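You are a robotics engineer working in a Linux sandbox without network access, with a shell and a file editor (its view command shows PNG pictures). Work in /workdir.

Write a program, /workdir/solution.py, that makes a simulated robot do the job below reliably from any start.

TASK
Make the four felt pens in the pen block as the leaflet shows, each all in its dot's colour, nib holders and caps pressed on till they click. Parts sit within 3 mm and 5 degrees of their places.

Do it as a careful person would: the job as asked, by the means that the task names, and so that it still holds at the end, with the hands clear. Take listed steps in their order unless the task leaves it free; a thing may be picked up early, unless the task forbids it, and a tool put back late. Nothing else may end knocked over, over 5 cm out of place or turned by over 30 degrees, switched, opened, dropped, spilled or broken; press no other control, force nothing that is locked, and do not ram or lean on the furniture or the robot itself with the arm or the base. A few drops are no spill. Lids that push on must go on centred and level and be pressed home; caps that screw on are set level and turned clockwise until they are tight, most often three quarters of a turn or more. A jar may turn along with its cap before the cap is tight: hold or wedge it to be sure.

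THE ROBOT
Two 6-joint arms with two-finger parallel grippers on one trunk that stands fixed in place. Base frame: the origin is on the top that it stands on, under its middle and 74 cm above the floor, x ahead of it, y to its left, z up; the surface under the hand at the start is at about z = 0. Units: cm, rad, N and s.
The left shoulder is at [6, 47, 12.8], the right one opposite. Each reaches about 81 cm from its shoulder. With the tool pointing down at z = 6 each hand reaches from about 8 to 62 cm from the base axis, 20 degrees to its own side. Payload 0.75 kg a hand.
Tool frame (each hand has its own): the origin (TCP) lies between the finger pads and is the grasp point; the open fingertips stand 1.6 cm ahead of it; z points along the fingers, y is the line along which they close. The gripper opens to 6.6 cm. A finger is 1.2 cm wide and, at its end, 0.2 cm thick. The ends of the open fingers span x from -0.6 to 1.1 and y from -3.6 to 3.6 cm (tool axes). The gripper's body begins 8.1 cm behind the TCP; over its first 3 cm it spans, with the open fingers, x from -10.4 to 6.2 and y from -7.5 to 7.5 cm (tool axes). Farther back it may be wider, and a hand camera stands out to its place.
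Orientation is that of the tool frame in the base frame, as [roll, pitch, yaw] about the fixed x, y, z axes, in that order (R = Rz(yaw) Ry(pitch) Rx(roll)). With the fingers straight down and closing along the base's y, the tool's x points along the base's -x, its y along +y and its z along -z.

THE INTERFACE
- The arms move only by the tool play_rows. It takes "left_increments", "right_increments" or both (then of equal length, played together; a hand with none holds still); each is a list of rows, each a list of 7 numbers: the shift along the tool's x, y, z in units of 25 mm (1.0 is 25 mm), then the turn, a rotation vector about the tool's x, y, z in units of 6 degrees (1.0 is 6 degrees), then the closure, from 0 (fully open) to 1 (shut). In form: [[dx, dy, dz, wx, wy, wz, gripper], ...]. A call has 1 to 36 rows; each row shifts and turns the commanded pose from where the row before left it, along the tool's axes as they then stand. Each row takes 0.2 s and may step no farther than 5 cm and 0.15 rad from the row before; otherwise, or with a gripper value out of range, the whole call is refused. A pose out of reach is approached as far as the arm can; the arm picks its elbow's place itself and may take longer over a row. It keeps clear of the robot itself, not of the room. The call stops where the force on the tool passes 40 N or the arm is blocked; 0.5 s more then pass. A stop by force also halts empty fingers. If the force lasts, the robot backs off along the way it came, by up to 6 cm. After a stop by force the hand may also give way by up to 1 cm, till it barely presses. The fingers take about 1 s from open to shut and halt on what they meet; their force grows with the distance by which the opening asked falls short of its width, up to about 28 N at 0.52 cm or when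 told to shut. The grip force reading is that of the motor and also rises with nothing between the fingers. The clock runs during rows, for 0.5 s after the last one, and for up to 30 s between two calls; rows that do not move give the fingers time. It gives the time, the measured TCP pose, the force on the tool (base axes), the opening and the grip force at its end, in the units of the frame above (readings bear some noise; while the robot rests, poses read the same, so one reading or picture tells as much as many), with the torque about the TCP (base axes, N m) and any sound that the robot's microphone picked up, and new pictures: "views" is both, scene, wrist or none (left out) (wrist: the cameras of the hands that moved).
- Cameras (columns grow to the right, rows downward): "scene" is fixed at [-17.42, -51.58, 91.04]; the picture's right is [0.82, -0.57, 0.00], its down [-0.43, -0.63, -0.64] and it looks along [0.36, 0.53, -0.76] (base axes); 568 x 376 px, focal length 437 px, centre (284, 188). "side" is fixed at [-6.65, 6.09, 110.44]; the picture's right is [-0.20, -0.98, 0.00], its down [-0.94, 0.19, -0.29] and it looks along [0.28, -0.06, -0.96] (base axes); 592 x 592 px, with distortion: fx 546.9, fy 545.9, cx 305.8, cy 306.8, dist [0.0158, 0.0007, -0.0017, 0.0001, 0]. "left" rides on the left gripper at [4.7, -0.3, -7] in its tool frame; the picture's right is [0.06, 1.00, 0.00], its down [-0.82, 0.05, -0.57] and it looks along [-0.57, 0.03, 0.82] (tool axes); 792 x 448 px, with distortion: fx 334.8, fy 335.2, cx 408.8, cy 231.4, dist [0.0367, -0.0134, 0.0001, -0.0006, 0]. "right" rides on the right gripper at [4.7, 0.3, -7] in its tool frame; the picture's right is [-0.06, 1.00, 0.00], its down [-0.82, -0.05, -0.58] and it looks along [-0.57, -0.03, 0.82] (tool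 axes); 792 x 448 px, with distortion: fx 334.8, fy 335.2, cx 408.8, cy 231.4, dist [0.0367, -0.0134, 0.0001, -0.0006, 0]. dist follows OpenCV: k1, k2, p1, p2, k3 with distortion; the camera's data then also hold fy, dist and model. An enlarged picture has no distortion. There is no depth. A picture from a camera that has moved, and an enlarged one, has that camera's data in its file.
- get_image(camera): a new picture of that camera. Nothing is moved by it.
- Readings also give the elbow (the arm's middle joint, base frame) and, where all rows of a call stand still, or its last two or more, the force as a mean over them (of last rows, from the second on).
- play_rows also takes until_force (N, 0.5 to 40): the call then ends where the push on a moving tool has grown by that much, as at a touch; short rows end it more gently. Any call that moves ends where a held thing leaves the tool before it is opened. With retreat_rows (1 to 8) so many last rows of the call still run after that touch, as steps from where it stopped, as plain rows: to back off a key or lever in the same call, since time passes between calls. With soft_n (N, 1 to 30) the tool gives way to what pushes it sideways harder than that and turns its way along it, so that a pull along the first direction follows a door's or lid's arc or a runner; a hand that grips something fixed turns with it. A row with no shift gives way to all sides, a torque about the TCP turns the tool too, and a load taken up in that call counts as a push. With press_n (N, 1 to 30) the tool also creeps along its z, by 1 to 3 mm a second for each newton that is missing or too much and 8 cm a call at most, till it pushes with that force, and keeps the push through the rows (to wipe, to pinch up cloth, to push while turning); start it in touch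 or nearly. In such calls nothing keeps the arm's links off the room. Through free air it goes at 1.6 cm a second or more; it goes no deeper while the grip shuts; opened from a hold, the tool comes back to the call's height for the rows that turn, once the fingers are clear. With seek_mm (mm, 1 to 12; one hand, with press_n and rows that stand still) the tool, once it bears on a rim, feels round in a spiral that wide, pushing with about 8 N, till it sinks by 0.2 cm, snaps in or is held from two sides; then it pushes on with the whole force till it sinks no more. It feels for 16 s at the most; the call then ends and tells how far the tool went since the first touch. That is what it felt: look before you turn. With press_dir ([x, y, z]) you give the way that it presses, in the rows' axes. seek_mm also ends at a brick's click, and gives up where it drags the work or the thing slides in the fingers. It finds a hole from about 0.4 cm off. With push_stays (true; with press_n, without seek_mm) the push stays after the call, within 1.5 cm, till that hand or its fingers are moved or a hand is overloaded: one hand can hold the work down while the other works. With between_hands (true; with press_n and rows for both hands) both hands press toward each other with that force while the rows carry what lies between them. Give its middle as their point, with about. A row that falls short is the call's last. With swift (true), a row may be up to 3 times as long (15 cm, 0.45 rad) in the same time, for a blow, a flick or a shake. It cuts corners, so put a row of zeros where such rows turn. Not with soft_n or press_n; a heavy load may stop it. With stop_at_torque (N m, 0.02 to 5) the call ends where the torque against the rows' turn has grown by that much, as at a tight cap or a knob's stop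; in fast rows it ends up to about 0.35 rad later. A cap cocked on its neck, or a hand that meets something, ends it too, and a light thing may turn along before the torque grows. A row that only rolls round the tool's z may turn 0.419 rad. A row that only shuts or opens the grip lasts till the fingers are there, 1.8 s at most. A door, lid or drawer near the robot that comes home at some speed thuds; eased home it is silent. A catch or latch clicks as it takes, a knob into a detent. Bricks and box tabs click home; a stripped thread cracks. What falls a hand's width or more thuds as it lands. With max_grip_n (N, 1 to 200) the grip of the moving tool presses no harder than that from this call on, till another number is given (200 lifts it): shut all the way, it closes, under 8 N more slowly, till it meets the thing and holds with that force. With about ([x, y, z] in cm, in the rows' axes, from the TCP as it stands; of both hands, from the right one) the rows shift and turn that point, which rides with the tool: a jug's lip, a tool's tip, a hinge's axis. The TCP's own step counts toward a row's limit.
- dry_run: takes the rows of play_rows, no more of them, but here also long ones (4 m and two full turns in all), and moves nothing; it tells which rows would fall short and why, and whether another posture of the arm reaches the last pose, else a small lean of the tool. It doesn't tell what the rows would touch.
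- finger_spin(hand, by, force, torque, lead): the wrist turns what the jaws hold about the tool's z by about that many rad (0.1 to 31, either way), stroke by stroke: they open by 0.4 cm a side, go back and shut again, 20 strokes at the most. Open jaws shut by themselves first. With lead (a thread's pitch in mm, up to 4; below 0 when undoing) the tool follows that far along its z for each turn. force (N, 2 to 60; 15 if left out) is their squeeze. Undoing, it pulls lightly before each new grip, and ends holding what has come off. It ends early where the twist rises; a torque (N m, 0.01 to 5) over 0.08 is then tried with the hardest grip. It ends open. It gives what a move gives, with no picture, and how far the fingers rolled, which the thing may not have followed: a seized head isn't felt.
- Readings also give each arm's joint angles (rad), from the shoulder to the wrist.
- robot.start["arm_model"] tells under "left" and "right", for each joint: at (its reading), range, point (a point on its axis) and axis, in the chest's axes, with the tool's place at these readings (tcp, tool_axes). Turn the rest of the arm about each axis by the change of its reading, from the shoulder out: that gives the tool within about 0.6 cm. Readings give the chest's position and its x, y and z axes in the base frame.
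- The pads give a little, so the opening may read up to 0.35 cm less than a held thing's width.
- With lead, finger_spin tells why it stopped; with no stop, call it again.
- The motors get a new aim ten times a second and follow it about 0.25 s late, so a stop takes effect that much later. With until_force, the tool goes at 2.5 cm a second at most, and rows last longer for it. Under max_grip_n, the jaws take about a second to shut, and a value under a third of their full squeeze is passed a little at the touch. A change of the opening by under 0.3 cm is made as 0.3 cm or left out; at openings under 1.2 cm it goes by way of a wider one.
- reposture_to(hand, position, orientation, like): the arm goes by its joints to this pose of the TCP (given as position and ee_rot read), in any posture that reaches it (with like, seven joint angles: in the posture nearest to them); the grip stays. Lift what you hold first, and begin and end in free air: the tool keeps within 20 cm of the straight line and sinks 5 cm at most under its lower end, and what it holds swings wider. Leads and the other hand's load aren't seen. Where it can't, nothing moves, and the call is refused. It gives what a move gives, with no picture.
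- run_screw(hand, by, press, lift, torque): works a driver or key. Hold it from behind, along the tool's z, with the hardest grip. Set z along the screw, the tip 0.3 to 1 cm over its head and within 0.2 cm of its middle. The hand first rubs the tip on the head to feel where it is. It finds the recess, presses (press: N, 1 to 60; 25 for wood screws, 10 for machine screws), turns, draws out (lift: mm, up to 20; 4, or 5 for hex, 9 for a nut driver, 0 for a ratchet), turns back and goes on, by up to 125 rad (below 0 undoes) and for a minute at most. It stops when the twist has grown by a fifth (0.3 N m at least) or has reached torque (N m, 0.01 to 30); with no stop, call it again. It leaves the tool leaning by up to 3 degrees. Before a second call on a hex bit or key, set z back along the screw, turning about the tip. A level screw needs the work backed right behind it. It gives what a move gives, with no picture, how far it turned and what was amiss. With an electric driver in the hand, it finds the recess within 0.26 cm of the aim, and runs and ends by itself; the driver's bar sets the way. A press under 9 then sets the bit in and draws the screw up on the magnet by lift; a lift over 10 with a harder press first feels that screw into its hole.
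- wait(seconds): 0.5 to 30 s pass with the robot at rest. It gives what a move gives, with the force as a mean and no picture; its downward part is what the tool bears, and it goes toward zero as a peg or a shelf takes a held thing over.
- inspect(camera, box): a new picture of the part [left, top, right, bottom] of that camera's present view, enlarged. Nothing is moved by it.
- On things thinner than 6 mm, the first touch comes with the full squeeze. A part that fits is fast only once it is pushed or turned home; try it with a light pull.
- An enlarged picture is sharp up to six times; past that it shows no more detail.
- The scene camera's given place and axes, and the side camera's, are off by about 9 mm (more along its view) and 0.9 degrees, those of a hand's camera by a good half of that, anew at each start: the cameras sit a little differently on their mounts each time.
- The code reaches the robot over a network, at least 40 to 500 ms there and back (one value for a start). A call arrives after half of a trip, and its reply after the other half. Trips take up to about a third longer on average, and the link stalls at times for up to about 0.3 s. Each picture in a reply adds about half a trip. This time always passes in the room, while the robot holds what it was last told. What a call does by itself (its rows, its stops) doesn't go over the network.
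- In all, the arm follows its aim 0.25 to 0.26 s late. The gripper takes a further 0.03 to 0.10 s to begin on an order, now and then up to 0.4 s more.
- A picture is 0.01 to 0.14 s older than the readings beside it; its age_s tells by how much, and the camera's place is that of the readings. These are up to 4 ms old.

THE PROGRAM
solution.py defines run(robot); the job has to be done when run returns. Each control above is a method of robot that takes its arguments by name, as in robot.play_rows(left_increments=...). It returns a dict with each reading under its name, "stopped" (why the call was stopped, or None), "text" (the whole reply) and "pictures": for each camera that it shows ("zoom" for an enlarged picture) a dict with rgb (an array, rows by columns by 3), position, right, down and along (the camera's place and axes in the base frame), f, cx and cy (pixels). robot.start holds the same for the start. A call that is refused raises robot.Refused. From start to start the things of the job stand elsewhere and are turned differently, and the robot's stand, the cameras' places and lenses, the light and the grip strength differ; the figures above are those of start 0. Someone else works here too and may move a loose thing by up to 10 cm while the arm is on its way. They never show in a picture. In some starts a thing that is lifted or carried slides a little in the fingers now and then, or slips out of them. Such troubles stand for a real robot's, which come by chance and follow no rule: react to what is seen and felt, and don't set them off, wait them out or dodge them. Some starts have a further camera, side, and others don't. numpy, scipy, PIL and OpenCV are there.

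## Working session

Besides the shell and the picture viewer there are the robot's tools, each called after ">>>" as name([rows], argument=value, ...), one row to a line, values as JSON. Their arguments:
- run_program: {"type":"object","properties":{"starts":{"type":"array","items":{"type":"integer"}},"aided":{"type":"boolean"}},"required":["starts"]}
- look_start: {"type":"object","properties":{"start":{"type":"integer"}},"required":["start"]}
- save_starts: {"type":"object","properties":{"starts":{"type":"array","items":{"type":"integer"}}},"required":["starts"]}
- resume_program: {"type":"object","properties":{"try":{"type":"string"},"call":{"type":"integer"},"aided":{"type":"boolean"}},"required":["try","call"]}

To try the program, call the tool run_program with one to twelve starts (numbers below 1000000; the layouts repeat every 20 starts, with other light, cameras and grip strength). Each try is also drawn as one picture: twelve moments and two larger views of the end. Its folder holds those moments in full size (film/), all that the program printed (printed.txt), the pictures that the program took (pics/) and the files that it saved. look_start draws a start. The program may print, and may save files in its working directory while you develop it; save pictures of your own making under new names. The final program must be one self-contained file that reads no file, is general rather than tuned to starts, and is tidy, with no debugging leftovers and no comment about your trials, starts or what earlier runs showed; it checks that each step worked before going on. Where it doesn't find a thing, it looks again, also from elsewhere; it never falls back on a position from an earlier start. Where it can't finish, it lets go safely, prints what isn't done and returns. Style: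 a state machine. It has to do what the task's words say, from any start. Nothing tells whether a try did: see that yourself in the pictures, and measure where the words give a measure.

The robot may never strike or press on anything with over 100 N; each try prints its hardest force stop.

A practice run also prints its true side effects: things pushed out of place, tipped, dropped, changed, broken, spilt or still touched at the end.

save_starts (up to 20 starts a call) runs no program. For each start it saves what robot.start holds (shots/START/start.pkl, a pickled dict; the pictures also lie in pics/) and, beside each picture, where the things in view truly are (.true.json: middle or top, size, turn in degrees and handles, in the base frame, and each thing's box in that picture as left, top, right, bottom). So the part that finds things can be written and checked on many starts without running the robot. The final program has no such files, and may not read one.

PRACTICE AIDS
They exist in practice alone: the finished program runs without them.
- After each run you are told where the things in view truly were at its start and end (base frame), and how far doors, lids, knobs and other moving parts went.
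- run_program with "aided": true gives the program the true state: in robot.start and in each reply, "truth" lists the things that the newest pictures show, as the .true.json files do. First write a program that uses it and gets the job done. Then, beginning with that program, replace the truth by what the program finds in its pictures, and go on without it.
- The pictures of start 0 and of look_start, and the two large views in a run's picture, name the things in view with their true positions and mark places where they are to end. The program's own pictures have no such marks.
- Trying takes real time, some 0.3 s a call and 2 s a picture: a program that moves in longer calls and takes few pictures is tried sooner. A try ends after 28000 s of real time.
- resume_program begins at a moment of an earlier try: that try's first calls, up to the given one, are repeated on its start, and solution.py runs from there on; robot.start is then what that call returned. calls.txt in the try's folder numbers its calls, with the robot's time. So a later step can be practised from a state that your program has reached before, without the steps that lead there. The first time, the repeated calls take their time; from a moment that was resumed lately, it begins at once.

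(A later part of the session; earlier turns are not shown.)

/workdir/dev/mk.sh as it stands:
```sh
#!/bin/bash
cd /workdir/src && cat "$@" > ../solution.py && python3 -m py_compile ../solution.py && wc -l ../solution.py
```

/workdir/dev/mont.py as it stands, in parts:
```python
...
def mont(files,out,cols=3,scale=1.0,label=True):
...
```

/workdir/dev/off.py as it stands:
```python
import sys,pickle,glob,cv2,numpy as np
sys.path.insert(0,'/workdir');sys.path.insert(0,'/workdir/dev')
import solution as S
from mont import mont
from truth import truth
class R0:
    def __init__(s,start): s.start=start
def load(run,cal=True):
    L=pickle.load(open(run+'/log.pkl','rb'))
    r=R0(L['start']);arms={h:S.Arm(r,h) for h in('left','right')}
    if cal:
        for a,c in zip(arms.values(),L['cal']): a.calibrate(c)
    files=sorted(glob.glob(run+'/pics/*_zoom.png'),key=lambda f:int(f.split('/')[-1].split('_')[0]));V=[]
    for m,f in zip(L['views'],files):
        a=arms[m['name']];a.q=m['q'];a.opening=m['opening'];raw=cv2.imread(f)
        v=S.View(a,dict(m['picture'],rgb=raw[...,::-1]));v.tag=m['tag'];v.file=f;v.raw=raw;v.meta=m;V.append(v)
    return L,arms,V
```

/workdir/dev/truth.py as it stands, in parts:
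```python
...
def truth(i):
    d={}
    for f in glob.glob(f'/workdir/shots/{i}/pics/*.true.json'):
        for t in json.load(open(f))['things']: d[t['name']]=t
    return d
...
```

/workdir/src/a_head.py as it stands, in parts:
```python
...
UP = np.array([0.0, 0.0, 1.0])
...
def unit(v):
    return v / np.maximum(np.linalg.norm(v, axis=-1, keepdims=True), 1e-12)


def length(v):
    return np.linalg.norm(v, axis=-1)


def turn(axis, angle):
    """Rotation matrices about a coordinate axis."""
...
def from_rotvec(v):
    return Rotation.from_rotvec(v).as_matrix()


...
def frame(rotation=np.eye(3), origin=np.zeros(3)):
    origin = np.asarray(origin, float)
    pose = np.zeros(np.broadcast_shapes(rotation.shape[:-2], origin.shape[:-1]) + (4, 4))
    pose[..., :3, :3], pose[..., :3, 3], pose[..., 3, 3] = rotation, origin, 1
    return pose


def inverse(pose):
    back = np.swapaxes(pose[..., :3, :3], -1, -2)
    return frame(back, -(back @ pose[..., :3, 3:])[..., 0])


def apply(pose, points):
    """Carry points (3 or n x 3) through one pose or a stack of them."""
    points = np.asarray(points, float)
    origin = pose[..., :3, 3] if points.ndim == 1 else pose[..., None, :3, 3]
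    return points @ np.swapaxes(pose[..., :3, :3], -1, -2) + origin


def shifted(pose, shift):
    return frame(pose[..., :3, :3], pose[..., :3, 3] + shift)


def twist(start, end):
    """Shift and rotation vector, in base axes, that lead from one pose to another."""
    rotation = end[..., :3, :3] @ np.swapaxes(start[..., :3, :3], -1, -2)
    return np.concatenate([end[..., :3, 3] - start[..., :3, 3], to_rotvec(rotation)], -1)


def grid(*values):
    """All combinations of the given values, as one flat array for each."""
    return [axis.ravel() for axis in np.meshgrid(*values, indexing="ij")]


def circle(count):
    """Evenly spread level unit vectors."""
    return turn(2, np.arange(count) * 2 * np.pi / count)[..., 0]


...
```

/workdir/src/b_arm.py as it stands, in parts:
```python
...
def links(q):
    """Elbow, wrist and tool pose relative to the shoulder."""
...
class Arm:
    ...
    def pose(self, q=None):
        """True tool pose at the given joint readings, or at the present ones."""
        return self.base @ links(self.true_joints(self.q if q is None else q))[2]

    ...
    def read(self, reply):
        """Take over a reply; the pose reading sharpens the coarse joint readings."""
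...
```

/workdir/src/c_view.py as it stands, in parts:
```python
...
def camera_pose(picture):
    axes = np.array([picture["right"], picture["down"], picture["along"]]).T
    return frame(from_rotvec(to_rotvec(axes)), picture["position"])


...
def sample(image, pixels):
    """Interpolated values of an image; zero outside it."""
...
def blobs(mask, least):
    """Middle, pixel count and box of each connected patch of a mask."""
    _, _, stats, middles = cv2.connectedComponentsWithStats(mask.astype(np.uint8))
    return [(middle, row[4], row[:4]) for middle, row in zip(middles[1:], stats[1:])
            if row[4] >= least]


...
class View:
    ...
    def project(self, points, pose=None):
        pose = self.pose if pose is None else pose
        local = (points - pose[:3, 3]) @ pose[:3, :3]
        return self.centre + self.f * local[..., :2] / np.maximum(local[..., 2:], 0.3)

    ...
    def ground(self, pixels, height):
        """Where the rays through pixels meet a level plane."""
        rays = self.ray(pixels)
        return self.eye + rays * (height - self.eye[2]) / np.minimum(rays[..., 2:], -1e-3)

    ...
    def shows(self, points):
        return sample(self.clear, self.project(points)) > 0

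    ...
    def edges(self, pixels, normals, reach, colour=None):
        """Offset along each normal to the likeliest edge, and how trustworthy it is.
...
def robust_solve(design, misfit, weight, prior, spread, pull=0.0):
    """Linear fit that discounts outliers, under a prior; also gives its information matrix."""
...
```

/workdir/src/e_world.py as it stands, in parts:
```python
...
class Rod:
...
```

View /workdir/viz/lag.png

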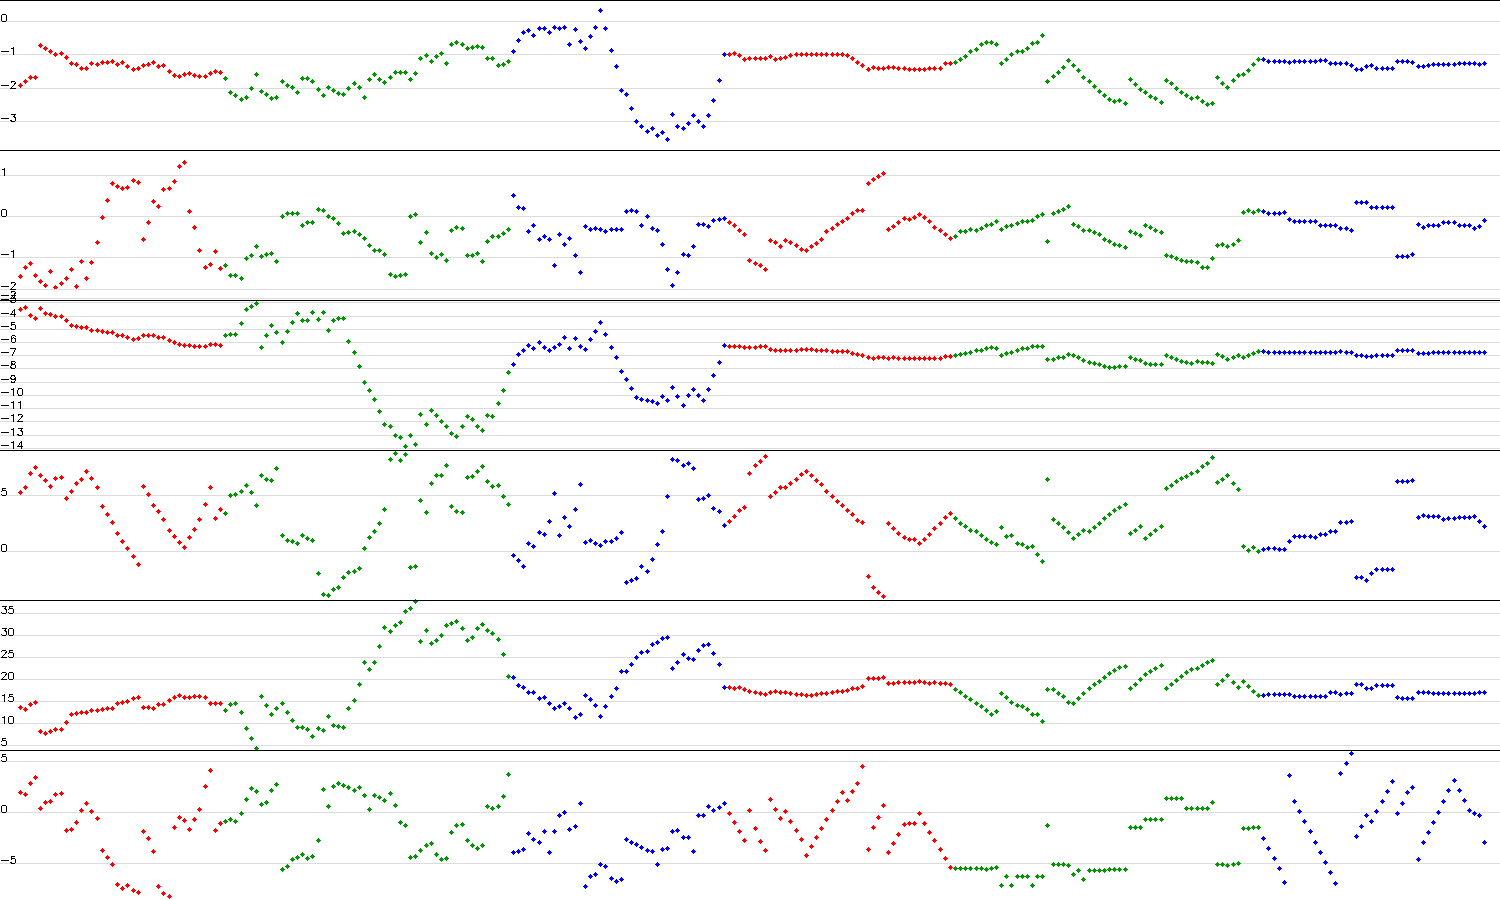

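```bash
cd /workdir; cat dev/mont.py dev/truth.py; ls runs/009_start0 runs/009_start0/pics | head -40; cat runs/009_start0/pics/*_zoom.json | head -c 900; echo; python3 - <<'E'
import pickle
L=pickle.load(open('runs/009_start0/log.pkl','rb'))
print([v['tag'][0]+v['name'][0] for v in L['views']]); print(L['views'][3]['picture'])
import json;t=json.load(open('shots/0/pics/000_scene.true.json'));print(str(t)[:700])
E
```

```text
import sys, numpy as np, cv2
def mont(files,out,cols=3,scale=1.0,label=True):
    ims=[]
    for f in files:
        a=cv2.imread(f) if isinstance(f,str) else f
        if scale!=1: a=cv2.resize(a,None,fx=scale,fy=scale,interpolation=cv2.INTER_AREA if scale<1 else cv2.INTER_CUBIC)
        if label and isinstance(f,str): cv2.putText(a,f.split('/')[-1][:-4],(3,14),0,0.5,(255,0,255),1)
        ims.append(a)
    H=max(a.shape[0] for a in ims);W=max(a.shape[1] for a in ims)
    rows=(len(ims)+cols-1)//cols
    o=np.zeros((rows*H,cols*W,3),np.uint8)
    for k,a in enumerate(ims): o[(k//cols)*H:(k//cols)*H+a.shape[0],(k%cols)*W:(k%cols)*W+a.shape[1]]=a
    cv2.imwrite(out,o)
if __name__=='__main__':
    mont(sys.argv[4:],sys.argv[1],int(sys.argv[2]),float(sys.argv[3]))
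import json,glob
def truth(i):
    d={}
    for f in glob.glob(f'/workdir/shots/{i}/pics/*.true.json'):
        for t in json.load(open(f))['things']: d[t['name']]=t
    return d
if __name__=='__main__':
  for i in range(20):
    d=truth(i)
    print('---',i,len(d))
    print('  ',' | '.join(f"{k[:1]}{k.split()[-1][:1]} {d[k]['centre'][0]},{d[k]['centre'][1]}" for k in sorted(d) if 'barrel' in k or 'core' in k), [d[k]['yaw'] for k in d if 'barrel' in k][:1])
    print('  ',' | '.join(f"{k[:1]}{k.split()[-1][:1]} {d[k]['centre']} y{d[k]['yaw']:.0f} t{d[k]['tilt']}" for k in sorted(d) if 'nib' in k))
    print('  ',' | '.join(f"{k[:1]}{k.split()[-1][:1]} {d[k]['centre']} y{d[k]['yaw']:.0f} t{d[k]['tilt']}" for k in sorted(d) if 'cap' in k))
    print('  ',[k for k in d if not any(w in k for w in ['barrel','core','nib','cap'])])
runs/009_start0:
calls.txt
film
film.png
log.pkl
pics
printed.txt
solution.py

runs/009_start0/pics:
000_left.json
000_left.png
000_right.json
000_right.png
000_scene.json
000_scene.png
000_side.json
000_side.png
008_zoom.json
008_zoom.png
010_zoom.json
010_zoom.png
013_zoom.json
013_zoom.png
016_zoom.json
016_zoom.png
018_zoom.json
018_zoom.png
021_zoom.json
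021_zoom.png
025_zoom.json
025_zoom.png
028_zoom.json
028_zoom.png
030_zoom.json
030_zoom.png
033_zoom.json
033_zoom.png
035_zoom.json
035_zoom.png
{"position": [18.18, 8.5, 37.3], "right": [0.6635, 0.7482, -0.0002], "down": [0.613, -0.5435, 0.5735], "along": [0.429, -0.3806, -0.8192], "f": 339.0, "cx": 408.0, "cy": 230.7, "age_s": 0.117}{"position": [29.1, 10.61, 27.58], "right": [0.5731, 0.7508, -0.3284], "down": [0.8188, -0.5405, 0.1932], "along": [-0.0325, -0.3797, -0.9246], "f": 339.0, "cx": 408.0, "cy": 230.7, "age_s": 0.138}{"position": [20.1, 18.0, 23.92], "right": [0.8297, 0.524, -0.1921], "down": [0.4916, -0.5231, 0.6962], "along": [0.2644, -0.6721, -0.6917], "f": 339.0, "cx": 408.0, "cy": 230.7, "age_s": 0.113}{"position": [19.74, -1.63, 28.14], "right": [-0.9688, 0.1815, -0.1685], "down": [0.1018, 0.9122, 0.3969], "along": [0.2257, 0.3674, -0.9023], "f": 339.0, "cx": 408.0, "cy": 230.7, "age_s": 0.133}{"position": [25.5, -7.14, 26.61], "right": [-0.9981, -0.0611, 0.0015], "down": [-0.0491, 0.818, 0.5731], "along": [-0.03
['sl', 'cl', 'cl', 'cl', 'cl', 'cl', 'cl', 'cl', 'cl', 'sl', 'sl', 'sl', 'cr', 'cr', 'cr', 'cr', 'cr', 'cr', 'cr', 'cr', 'sr', 'sr', 'sr', 'sr']
{'position': array([19.74, -1.63, 28.14]), 'right': array([-0.9688,  0.1815, -0.1685]), 'down': array([0.1018, 0.9122, 0.3969]), 'along': array([ 0.2257,  0.3674, -0.9023]), 'f': 339.0, 'cx': 408.0, 'cy': 230.7, 'age_s': 0.133}
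{'time_s': 0.0, 'things': [{'name': 'red pen barrel', 'centre': [30.2, 34.3, 5.3], 'size': [2.0, 2.0, 8.9], 'yaw': -82.0, 'tilt': 0, 'foot_top_z': [0.8, 9.7], 'box': [249, 111, 257, 133]}, {'name': 'red ink core', 'centre': [22.6, 38.3, 5.7], 'size': [1.2, 1.2, 9.8], 'yaw': -82.0, 'tilt': 0, 'foot_top_z': [0.8, 10.6], 'box': [219, 112, 227, 135]}, {'name': 'yellow pen barrel', 'centre': [28.8, 44.2, 5.3], 'size': [2.0, 2.0, 8.9], 'yaw': -82.0, 'tilt': 0, 'foot_top_z': [0.8, 9.7], 'box': [228, 95, 236, 117]}, {'name': 'yellow ink core', 'centre': [23.9, 28.4, 5.7], 'size': [1.2, 1.2, 9.8], 'yaw': -82.0, 'tilt': 0, 'foot_top_z': [0.8, 10.6], 'box': [242, 129, 248, 153]}, {'name': 'green pen ba
```

```bash
cd /workdir; dev/mk.sh a_head.py b_arm.py c_view.py e_world.py; cat > dev/t1.py <<'E'
from off import *
np.set_printoptions(precision=2,suppress=True,linewidth=200)
L,arms,V=load('/workdir/runs/009_start0')
for v in V[:14]:
    a=v.arm
    T=S.camera_pose(v.meta['picture'])@S.inverse(a.given_mount)
    d=S.twist(a.base@S.links(v.q)[2],T)
    print(a.name,d[:3]*10,d[3:]*1e3)
mont([v.raw for v in V if v.tag=='survey'],'/workdir/viz/m.png',2,1.0)
E
cd dev; python3 t1.py
```

```text
720 ../solution.py
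left [-0.53  0.23 -0.22] [-2.72 -0.55  0.38]
left [-0.65  0.26  0.21] [-1.46  0.01  1.56]
left [-0.69  0.65  0.14] [-2.01  0.55  1.17]
left [1.56 0.7  0.23] [1.26 0.52 1.23]
left [ 1.57  0.82 -0.12] [2.98 1.01 0.28]
left [ 1.31  1.74 -0.36] [ 1.81  3.07 -1.12]
left [1.38 1.37 0.13] [1.51 3.05 0.3 ]
left [ 1.05  2.02 -0.58] [ 0.96  2.84 -1.29]
left [ 1.52  1.69 -0.09] [1.87 2.4  0.8 ]
left [ 0.77 -0.12 -0.15] [ 0.55 -0.6   1.15]
left [1.92 0.44 0.09] [ 1.78  1.35 -1.13]
left [-0.15 -0.1  -0.23] [-0.36 -1.11  0.02]
right [ 0.55 -0.57 -0.22] [ 2.02  2.18 -0.32]
right [ 0.61 -0.94  0.04] [ 0.17  2.56 -1.69]
```

View /workdir/viz/m.png

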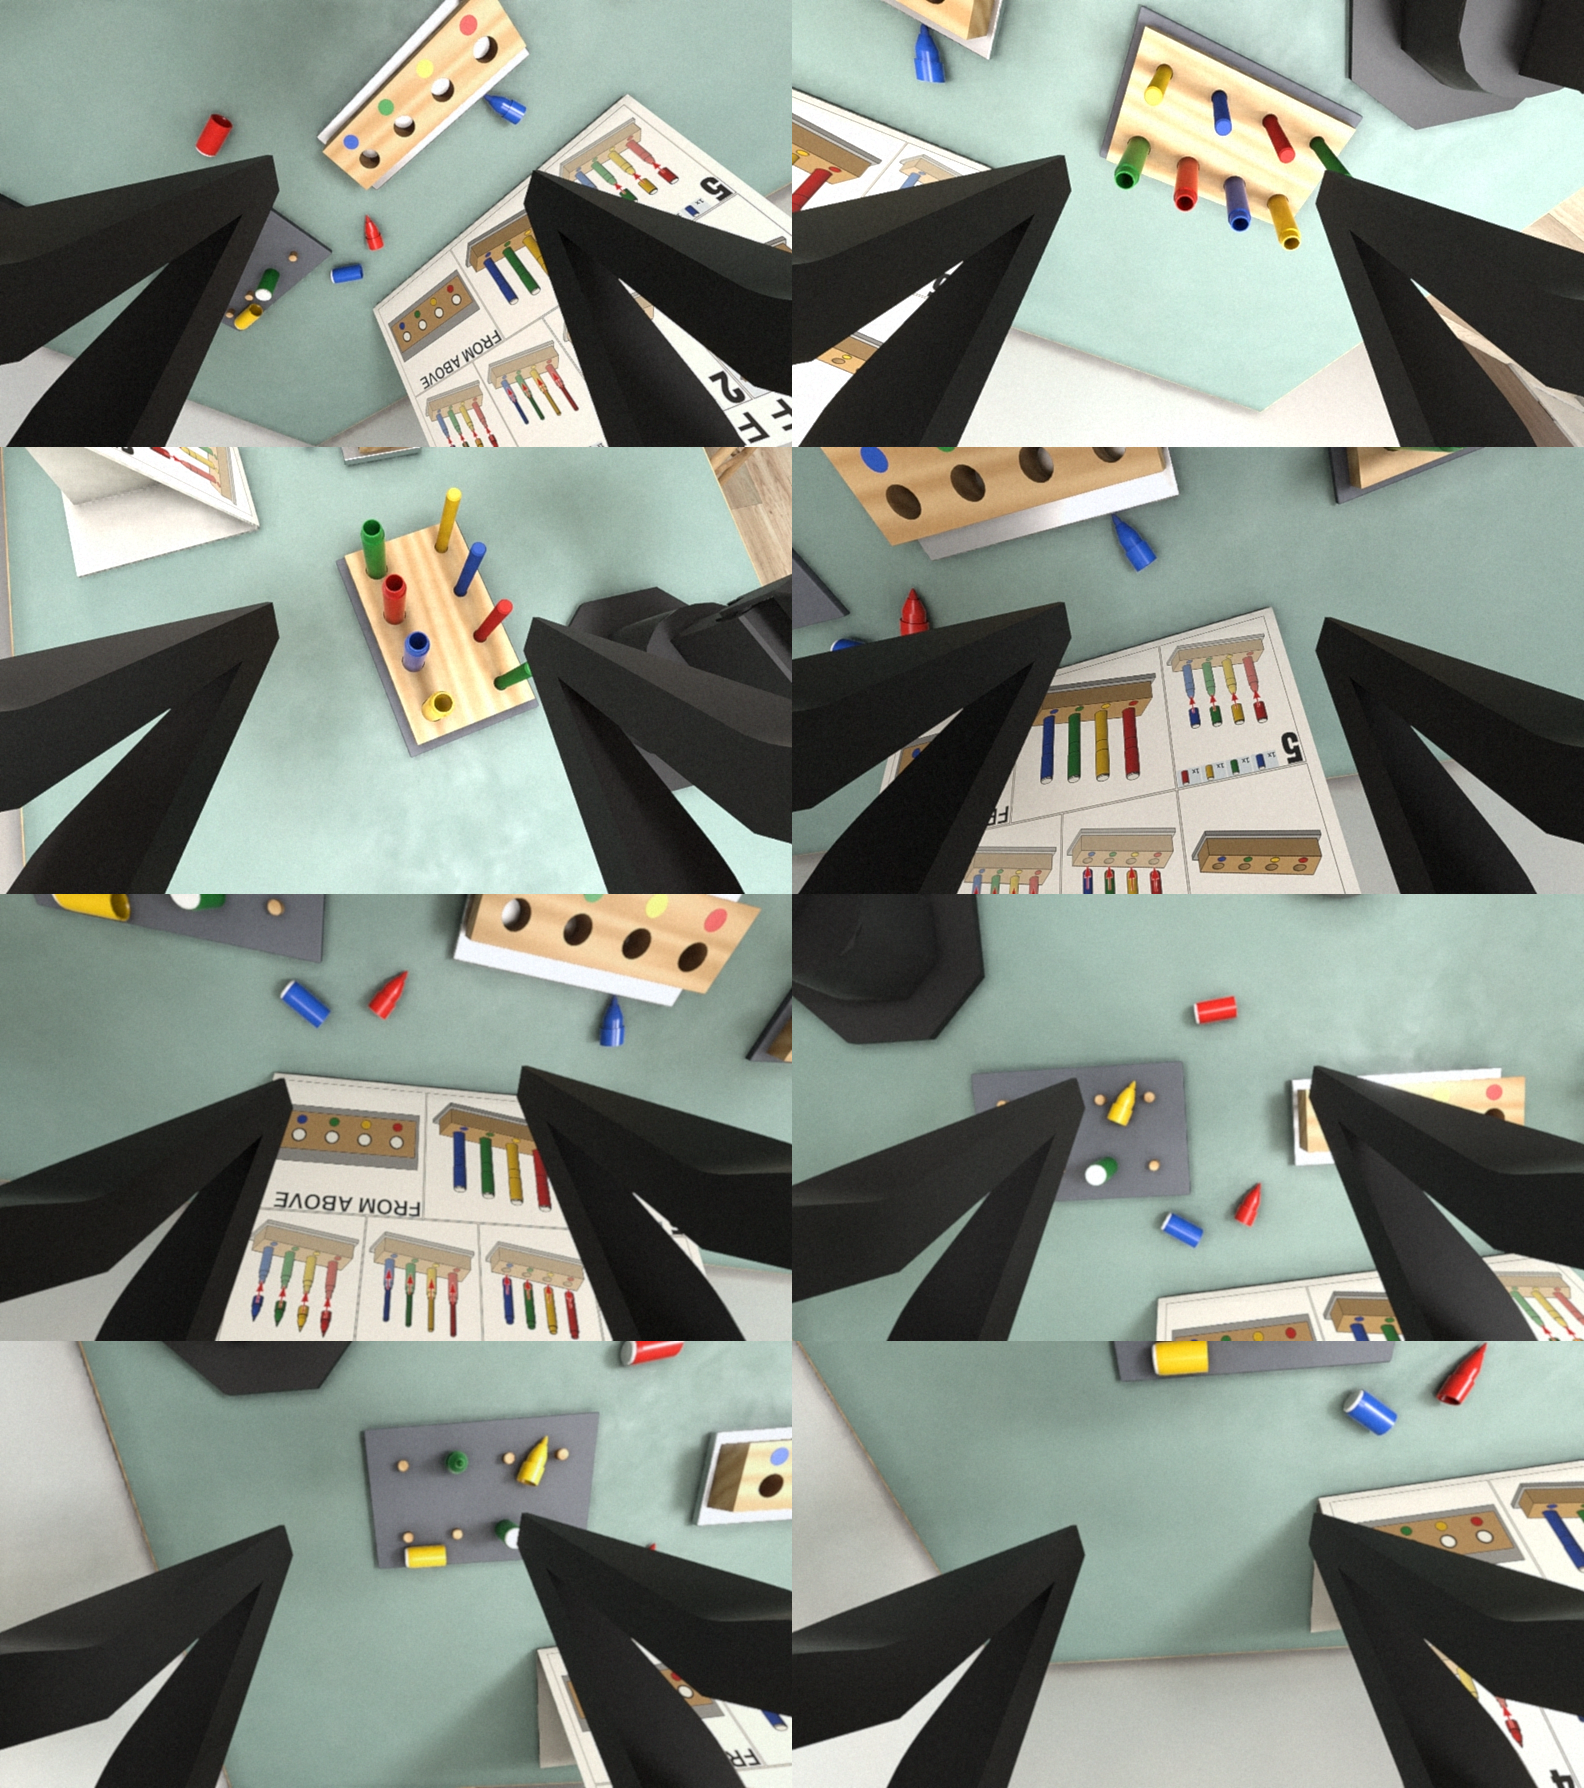

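```bash
cd /workdir; cat > dev/t1.py <<'E'
from off import *
np.set_printoptions(precision=2,suppress=True,linewidth=200)
for run in ('009_start0','009_start31'):
  L,arms,V=load('/workdir/runs/'+run)
  for name in ('left','right'):
    A=[];b=[]
    for v in V:
        a=v.arm
        if a.name!=name: continue
        C=S.camera_pose(v.meta['picture']);T=a.base@S.links(v.q)[2]@a.given_mount
        d=S.twist(T,C);R=T[:3,:3];p=T[:3,3]
        sk=np.cross(np.eye(3),p)
        A.append(np.block([[R,np.zeros((3,3)),np.eye(3),sk.T],[np.zeros((3,3)),R*10,np.zeros((3,3)),np.eye(3)*10]]));b.append(d*[1,1,1,10,10,10])
    A=np.vstack(A);b=np.concatenate(b)
    x=np.linalg.lstsq(A,b,rcond=None)[0]
    print(name,x*np.tile(np.repeat([10,1e3],3),2),'res',((b-A@x).reshape(-1,6)*[10,10,10,100,100,100]).std(0),'before',(b.reshape(-1,6)*[10,10,10,100,100,100]).std(0))
E
cd dev; python3 t1.py
```

```text
left [-1.22 -0.47 -0.18 -2.22  0.38 -1.01  0.24  1.18  0.09 -0.01  0.73 -0.53] res [0.11 0.11 0.13 0.49 0.26 0.54] before [1.03 0.65 0.27 1.69 1.44 0.95]
right [-0.16 -0.65 -0.71 -1.85 -0.02  1.92  0.6  -0.1   0.12 -0.03  0.73  0.37] res [0.14 0.11 0.13 0.46 0.78 0.36] before [0.59 0.51 0.36 1.5  1.61 0.73]
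left [-0.84 -0.17 -0.24  0.29  0.87 -1.94  0.17  1.39 -0.19  0.17 -0.08 -0.44] res [0.17 0.09 0.27 0.69 0.7  1.04] before [0.63 0.54 0.41 0.73 0.78 1.05]
right [-0.06 -0.78 -0.46  0.87  0.52  0.57  0.97  0.21 -0.14  0.13 -0.19  0.28] res [0.09 0.14 0.2  0.44 0.65 0.46] before [0.58 0.58 0.37 0.74 0.98 0.59]
```

```bash
cd /workdir; python3 dev/mont.py viz/m.png 4 0.8 $(for i in $(seq 0 19); do echo shots/$i/pics/000_scene.png; done)
```

```text
(no output)
```

View /workdir/viz/m.png

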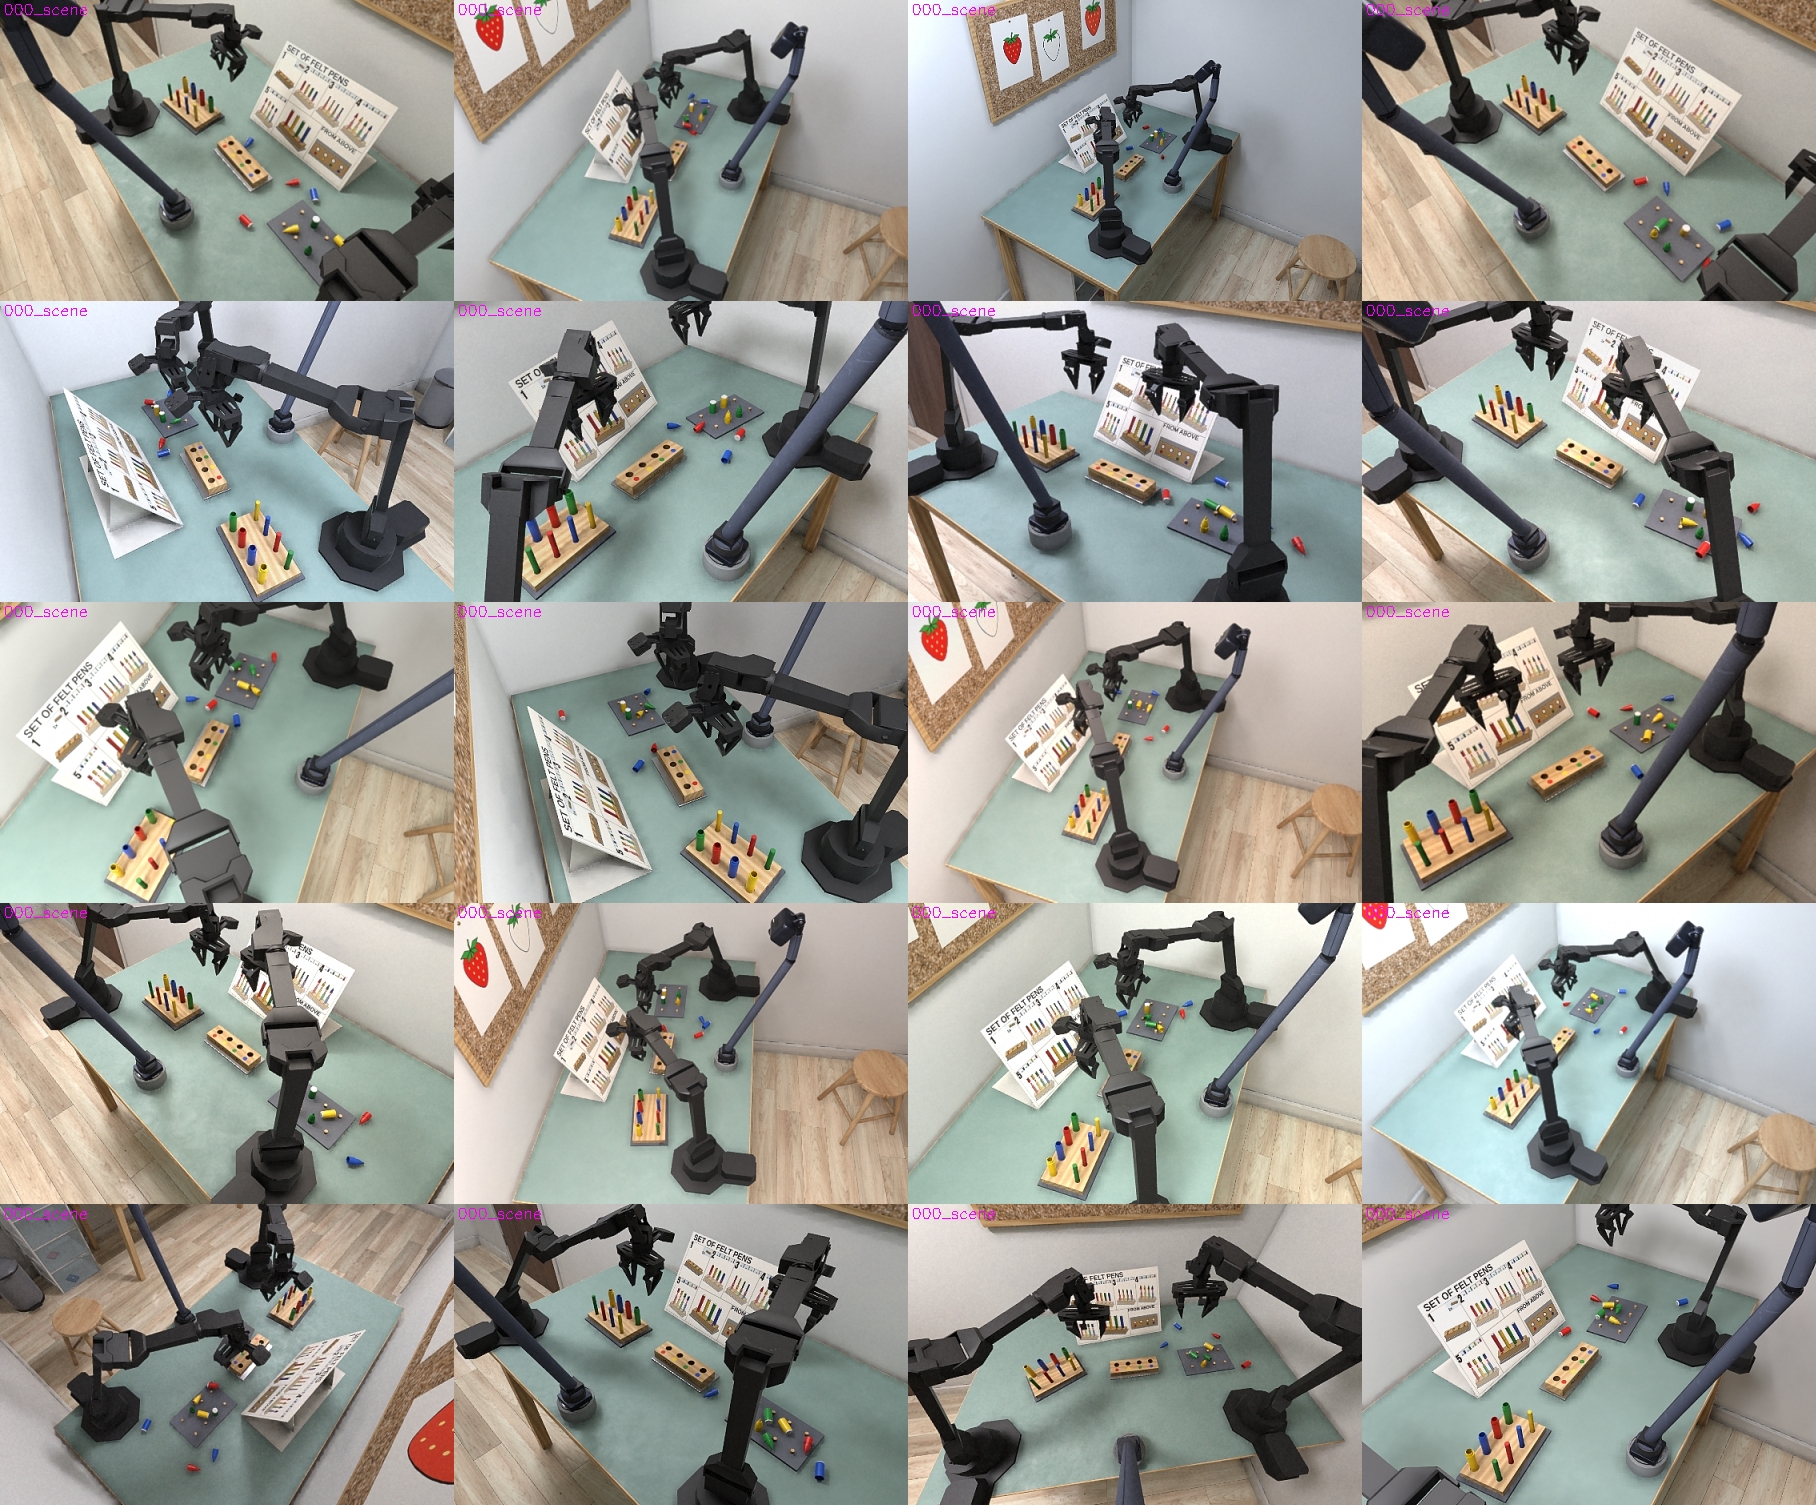

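```bash
cd /workdir; cat > src/d_parts.py <<'E'


# ---------------------------------------------------------------- parts

# Each part as stacked frusta from its lower end: bottom, top, both radii, coloured or white.
SHAPES = {
    "barrel": np.array([[0, 8.1, 1, 1, 1], [8.1, 8.9, 0.826, 0.826, 1]]),
    "core": np.array([[0, 9.72, 0.6, 0.6, 1], [9.72, 9.8, 0.6, 0.52, 1]]),
    "holder": np.array([[0, 1.58, 1, 1, 1], [1.58, 2.47, 0.822, 0.822, 1],
                        [2.47, 3.58, 0.822, 0.423, 1], [3.58, 3.95, 0.292, 0.292, 1],
                        [3.95, 4.48, 0.292, 0.08, 1]]),
    "cap": np.array([[0, 3.78, 1.05, 1.05, 1], [3.78, 4.02, 0.95, 0.95, 0]])}


def pointing(axis):
    """A rotation whose z is the given axis and whose y is level."""
    side = unit(np.cross(UP, axis) + [0, 1e-9, 0])
    return np.stack([np.cross(side, axis), side, axis], -1)


class Part:
    """A pen part; its pose has the origin at the lower end and z along the axis."""

    def __init__(self, kind, colour, pose):
        self.kind, self.colour, self.pose = kind, colour, pose
        self.shape = SHAPES[kind]
        self.height, self.radius = self.shape[-1, 1], self.shape[0, 2]

    def __str__(self):
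        return f"{self.colour} {self.kind}"

    def copy(self, pose=None):
        return Part(self.kind, self.colour, self.pose if pose is None else pose)

    def at(self, height):
        return self.pose[:3, 3] + height * self.axis

    @property
    def axis(self):
        return self.pose[:3, 2]

    @property
    def middle(self):
        return self.at(self.height / 2)

    @property
    def ends(self):
        return np.array([self.at(0), self.at(self.height)])

    @property
    def upright(self):
        return self.axis[2] > 0.85

    def distance(self, points):
        return Rod(self.at(0), self.axis, self.height, self.radius).distance(points)

    def spheres(self):
        """The part as spheres in its own frame."""
        heights = np.linspace(0.4, self.height - 0.4, int(self.height / 0.7))
        return np.array([[0, 0, height, self.radius] for height in heights])

    def hits(self, eye, points):
        """Where rays from the eye meet the part (1 is at the points), and if it is coloured there."""
        start = apply(inverse(self.pose), eye)
        rays = ((points - eye) @ self.pose[:3, :3])[:, None]
        bottom, top, below, above, coloured = self.shape.T
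        taper = (above - below) / (top - bottom)
        rise = np.where(np.abs(rays[..., 2]) < 1e-9, 1e-9, rays[..., 2])
        entry, leave = (bottom - start[2]) / rise, (top - start[2]) / rise
        radius, growth = below + taper * (start[2] - bottom), taper * rise
        a = (rays[..., :2] ** 2).sum(-1) - growth**2
        b = rays[..., :2] @ start[:2] - radius * growth
        nearest = np.clip(-b / a, np.minimum(entry, leave), np.maximum(entry, leave))
        t = np.array([entry, leave, nearest])
        inside = (a * t**2 + 2 * b * t + start[:2] @ start[:2] < radius**2) & (t > 0)
        depth = np.where(inside, t, np.inf).min(0)
        return depth.min(1), np.isfinite(depth.min(1)) & (coloured[depth.argmin(1)] > 0)

    def outline(self, eye, others=(), spacing=0.15):
        """Points on the visible border of the coloured region, and their outward directions."""
        x, y, z = apply(inverse(self.pose), eye)
        points, tangents = [], []
        for bottom, top, below, above, _ in self.shape:
            for height, radius in ((bottom, below), (top, above)):
                ring = circle(int(6.3 * radius / spacing) + 3)
                points.append(radius * ring + height * UP)
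                tangents.append(np.cross(UP, ring))
            cosine = (below + (above - below) * (z - bottom) / (top - bottom)) / np.hypot(x, y)
            for side in (1, -1) if abs(cosine) < 1 else ():
                ray = turn(2, np.arctan2(y, x) + side * np.arccos(cosine))[:, 0]
                a, b = below * ray + bottom * UP, above * ray + top * UP
                line = np.linspace(a, b, int((top - bottom) / spacing) + 2)[1:-1]
                points.append(line)
                tangents.append(np.tile(b - a, (len(line), 1)))
        points = apply(self.pose, np.vstack(points))
        normals = unit(np.cross(np.vstack(tangents) @ self.pose[:3, :3].T, points - eye))
        before, behind = (self.hits(eye, points + side * 0.008 * normals)[1] for side in (1, -1))
        normals[before] *= -1
        points, normals = points[before != behind], normals[before != behind]
        for other in others:
            depth, coloured = other.hits(eye, points + 0.05 * normals)
            keep = (depth > 1) & ~(coloured & (other.colour == self.colour))
            points, normals = points[keep], normals[keep]
        return points, normals


def trace(part, view, reach, others, floor):
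    """Outline points of a part, their outward directions, the edge's offset in cm and its merit."""
    points, normals = part.outline(view.eye, others)
    keep = view.shows(points) & (points[:, 2] > floor)
    points, normals = points[keep], normals[keep]
    if len(points) < 8:
        return None
    pixels = view.project(points)
    outward = (view.project(points + 0.01 * normals) - pixels) / 0.01
    reach = max(reach * view.scale(part.middle), 1.5)
    offsets, merit = view.edges(pixels, unit(outward), reach, part.colour)
    return points, normals, offsets / length(outward), merit


def refine(part, views, doubt, others=(), reach=0.5, floor=-1.0, axes=np.eye(3), pivot=None):
    """Fit a part's pose to its outlines. Returns the share of the outlines that agrees.

    doubt holds the expected errors of its present pose: three shifts of the pivot (a height
    on the part) and three turns, about the given axes.
    """
    others = [other for other in others
              if other is not part and length(other.middle - part.middle) < 20]
    pivot = part.height / 2 if pivot is None else pivot
    turned = np.kron(np.eye(2), axes)
    prior = np.diag(np.r_[np.zeros(6), 1 / 0.02**2])
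    prior[:6, :6] = turned @ np.diag(1 / np.square(doubt)) @ turned.T
    moved = np.zeros(7)
    for reach in np.geomspace(reach, 0.1, 4):
        design, misfit, weight = [], [], []
        for view in views:
            traced = trace(part, view, reach, others, floor)
            if traced:
                points, normals, offsets, merit = traced
                design.append(np.c_[normals, np.cross(points - part.at(pivot), normals),
                                    np.ones(len(points))])
                misfit.append(offsets - moved[6])
                noise = 0.03 + 1 / view.scale(part.middle)
                weight.append(np.clip(merit * 4 - 0.3, 0, 1) / noise**2)
        if not design:
            return 0.0
        design, misfit, weight = np.vstack(design), np.hstack(misfit), np.hstack(weight)
        step, _ = robust_solve(design, misfit, weight, prior, reach / 3, -prior @ moved)
        moved += step
        rotation = from_rotvec(step[3:6]) @ part.pose[:3, :3]
        part.pose = frame(rotation, part.at(pivot) + step[:3] - pivot * rotation[:, 2])
    return np.mean((weight > 0) & (np.abs(misfit - design @ step) < 0.09))


def stances(kind, colour):
    """Ways in which a part may rest, with its middle over the origin."""
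    yield Part(kind, colour, frame(origin=[0, 0, 0.8]))
    part = Part(kind, colour, None)
    dip = 0.19 if kind == "holder" else 0.0
    for heading in np.arange(24) * np.pi / 12:
        rotation = turn(2, heading) @ turn(1, np.pi / 2 + dip)
        foot = -rotation[:, 2] * [1, 1, 0] * part.height / 2 + (part.radius + 0.3) * UP
        yield part.copy(frame(rotation, foot))


def contrast(view, part, shifts):
    """How well a part's outline divides its colour from the rest, for shifts in pixels."""
    points, normals = part.outline(view.eye, spacing=0.35)
    keep = points[:, 2] > (3.3 if part.upright and part.height > 8 else 0)
    inner, outer = (view.project(points[keep] + side * 0.16 * normals[keep]) + shifts[:, None]
                    for side in (-1, 1))
    mask, clear = view.mask(part.colour), sample(view.clear, outer)
    gain = ((sample(mask, inner) - sample(mask, outer)) * clear).sum(1)
    return gain / np.maximum(clear.sum(1), 0.75 * keep.sum())


def candidates(view, kind, colour, allowed):
    """The likeliest pose of a part for each patch of its colour at an allowed place."""
    found = []
    for middle, area, box in blobs(view.mask(colour) * view.clear > 0.5, 40):
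        spot = view.ground(middle, 2.0)
        scale = view.scale(spot)
        if area < 1.5 * scale**2 or not allowed(spot):
            continue
        spans = [np.arange(-half, half, 0.2 * scale) for half in box[2:] / 2]
        shifts = np.stack(grid(*spans), 1)
        shifts = shifts[sample(view.mask(colour), middle + shifts) > 0.3]
        best = (0.35, None)
        for part in stances(kind, colour) if len(shifts) else ():
            height = part.middle[2]
            part.pose = shifted(part.pose, view.ground(middle, height) - part.middle)
            scores = contrast(view, part, shifts)
            if scores.max() > best[0]:
                spot = view.ground(middle + shifts[scores.argmax()], height)
                best = scores.max(), part.copy(shifted(part.pose, spot - part.middle))
        if best[1]:
            found.append(best)
    return found
E
python3 - <<'E'
import re
s=open('/workdir/src/e_world.py').read()
print(len(s))
E
dev/mk.sh a_head.py b_arm.py c_view.py d_parts.py e_world.py
cat > dev/t2.py <<'E'
from off import *
import time
np.set_printoptions(precision=2,suppress=True,linewidth=200)
run=sys.argv[1];st=int(run.split('start')[1])
L,arms,V=load('/workdir/runs/'+run);T=truth(st%20)
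by=L['block'][1]
name={'barrel':'pen barrel','core':'ink core','holder':'nib holder','cap':'jumbo cap'}
parts=[]
for kind in S.KINDS:
  for colour in S.COLOURS:
    t0=time.time();C=[]
    ok=(lambda p:p[1]>by+14) if kind in('barrel','core') else (lambda p:p[1]<by+20 and np.abs(p[:2]-L['block'][:2]-[-1,0]).max()>0 and not(abs(p[0]-L['block'][0]+1)<3.5 and abs(p[1]-by)<10))
    for v in V:
        if v.tag=='survey': C+=[(s,p,v) for s,p in S.candidates(v,kind,colour,ok)]
    C.sort(key=lambda c:-c[0]);R=[]
    for s,p,v in C[:5]:
        vs=[w for w in V if w.shows(p.ends).all()]
        up=p.upright
        sc=S.refine(p,vs,[.5,.5,.5,.03,.03,.03] if up else [.5,.5,.5,.1,.1,.3],floor=3.3 if kind in('barrel','core') else 0)
        R.append((sc,s,p,len(vs)))
    R.sort(key=lambda c:-c[0]);t=T.get(colour+' '+name[kind])
    if not R: print(kind,colour,'none');continue
    p=R[0][2];parts.append(p)
    print(kind,colour,'%.1fs'%(time.time()-t0),[(round(float(r[0]),2),round(float(r[1]),2),r[3]) for r in R[:4]],p.middle,p.axis,'err',p.middle-t['centre'] if t else None)
ims=[]
for v in V:
    if v.tag!='survey': continue
    im=v.raw.copy()
    for p in parts:
        for x in v.project(p.outline(v.eye,[o for o in parts if o is not p])[0]): cv2.circle(im,tuple(np.int32(x+.5)),0,(255,0,255))
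    ims.append(im)
mont(ims,'/workdir/viz/m.png',2,1.0)
E
cd dev; python3 t2.py 009_start0
```

```text
4619
918 ../solution.py
barrel red 0.5s [(0.58, 0.83, 6), (0.58, 0.79, 6), (0.24, 0.5, 5), (0.23, 0.49, 5)] [29.72 34.59  5.28] [0.06 0.02 1.  ] err [-0.48  0.29 -0.02]
barrel yellow 0.5s [(0.56, 0.78, 5), (0.56, 0.78, 5), (0.48, 0.49, 7), (0.44, 0.45, 7)] [28.66 44.73  5.14] [-0.02 -0.    1.  ] err [-0.14  0.53 -0.16]
barrel green 0.5s [(0.79, 0.5, 7), (0.25, 0.53, 4), (0.23, 0.5, 4), (0.12, 0.45, 8)] [30.71 29.75  5.19] [-0.01 -0.01  1.  ] err [-0.19  0.35 -0.11]
barrel blue 0.4s [(0.32, 0.46, 5), (0.24, 0.48, 6), (0.22, 0.46, 6)] [28.89 39.55  5.23] [0.07 0.01 1.  ] err [-0.61  0.25 -0.07]
core red 0.3s [(0.67, 1.0, 5), (0.67, 0.99, 5), (0.51, 0.55, 5), (0.48, 0.49, 5)] [22.43 38.97  5.51] [-0.02 -0.02  1.  ] err [-0.17  0.67 -0.19]
core yellow 0.3s [(0.84, 0.99, 7), (0.84, 0.92, 7), (0.4, 0.48, 5), (0.39, 0.53, 5)] [23.79 28.76  5.62] [-0.01  0.01  1.  ] err [-0.11  0.36 -0.08]
core green 0.2s [(0.76, 0.57, 7), (0.49, 0.6, 3), (0.49, 0.57, 3), (0.0, 0.44, 2)] [30.59 29.85  4.68] [0.01 0.   1.  ] err [  8.69 -13.45  -1.02]
core blue 0.2s [(0.62, 0.73, 5), (0.59, 0.73, 6), (0.39, 0.44, 5)] [23.11 33.82  5.59] [-0.01 -0.01  1.  ] err [-0.19  0.42 -0.11]
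holder red 1.0s [(0.93, 0.96, 5), (0.89, 0.93, 6), (0.89, 0.93, 6), (0.89, 0.83, 6)] [ 34.88 -10.33   0.94] [-0.86  0.48 -0.2 ] err [-0.22  0.27  0.04]
holder yellow 0.5s [(0.87, 0.7, 4), (0.77, 0.66, 4), (0.46, 0.56, 5), (0.39, 0.57, 5)] [ 23.49 -22.63   1.64] [-0.88  0.44 -0.18] err [-0.31  0.27  0.04]
holder green 0.5s [(0.87, 0.79, 3), (0.31, 0.59, 5), (0.23, 0.45, 2), (0.09, 0.45, 4)] [ 23.15 -30.25   3.01] [-0.   -0.01  1.  ] err [-0.35  0.25 -0.09]
holder blue 1.0s [(0.87, 0.65, 16), (0.87, 0.61, 16), (0.57, 0.6, 6), (0.53, 0.59, 6)] [33.45 10.63  0.91] [-0.92 -0.35 -0.17] err [-0.15  0.33  0.11]
cap red 0.8s [(0.87, 0.79, 9), (0.74, 0.74, 9), (0.6, 0.57, 6), (0.57, 0.64, 5)] [ 14.99 -13.1    1.03] [ 0.13 -0.99  0.06] err [-0.31  0.3  -0.07]
cap yellow 0.4s [(0.72, 0.8, 5), (0.66, 0.67, 5), (0.66, 0.92, 5), (0.54, 0.94, 5)] [ 32.3  -33.68   1.91] [ 0. -1.  0.] err [-0.3   0.22  0.11]
cap green 0.3s [(0.58, 0.59, 4), (0.24, 0.4, 3), (0.08, 0.36, 5), (0.07, 0.38, 6)] [ 30.24 -25.18   2.85] [-0.    0.02  1.  ] err [-0.26  0.32  0.05]
cap blue 0.5s [(0.8, 0.61, 6), (0.8, 0.69, 6), (0.79, 0.65, 6), (0.72, 0.78, 6)] [ 37.34 -17.81   1.1 ] [-0.52 -0.85 -0.01] err [-0.26  0.29  0.  ]
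```

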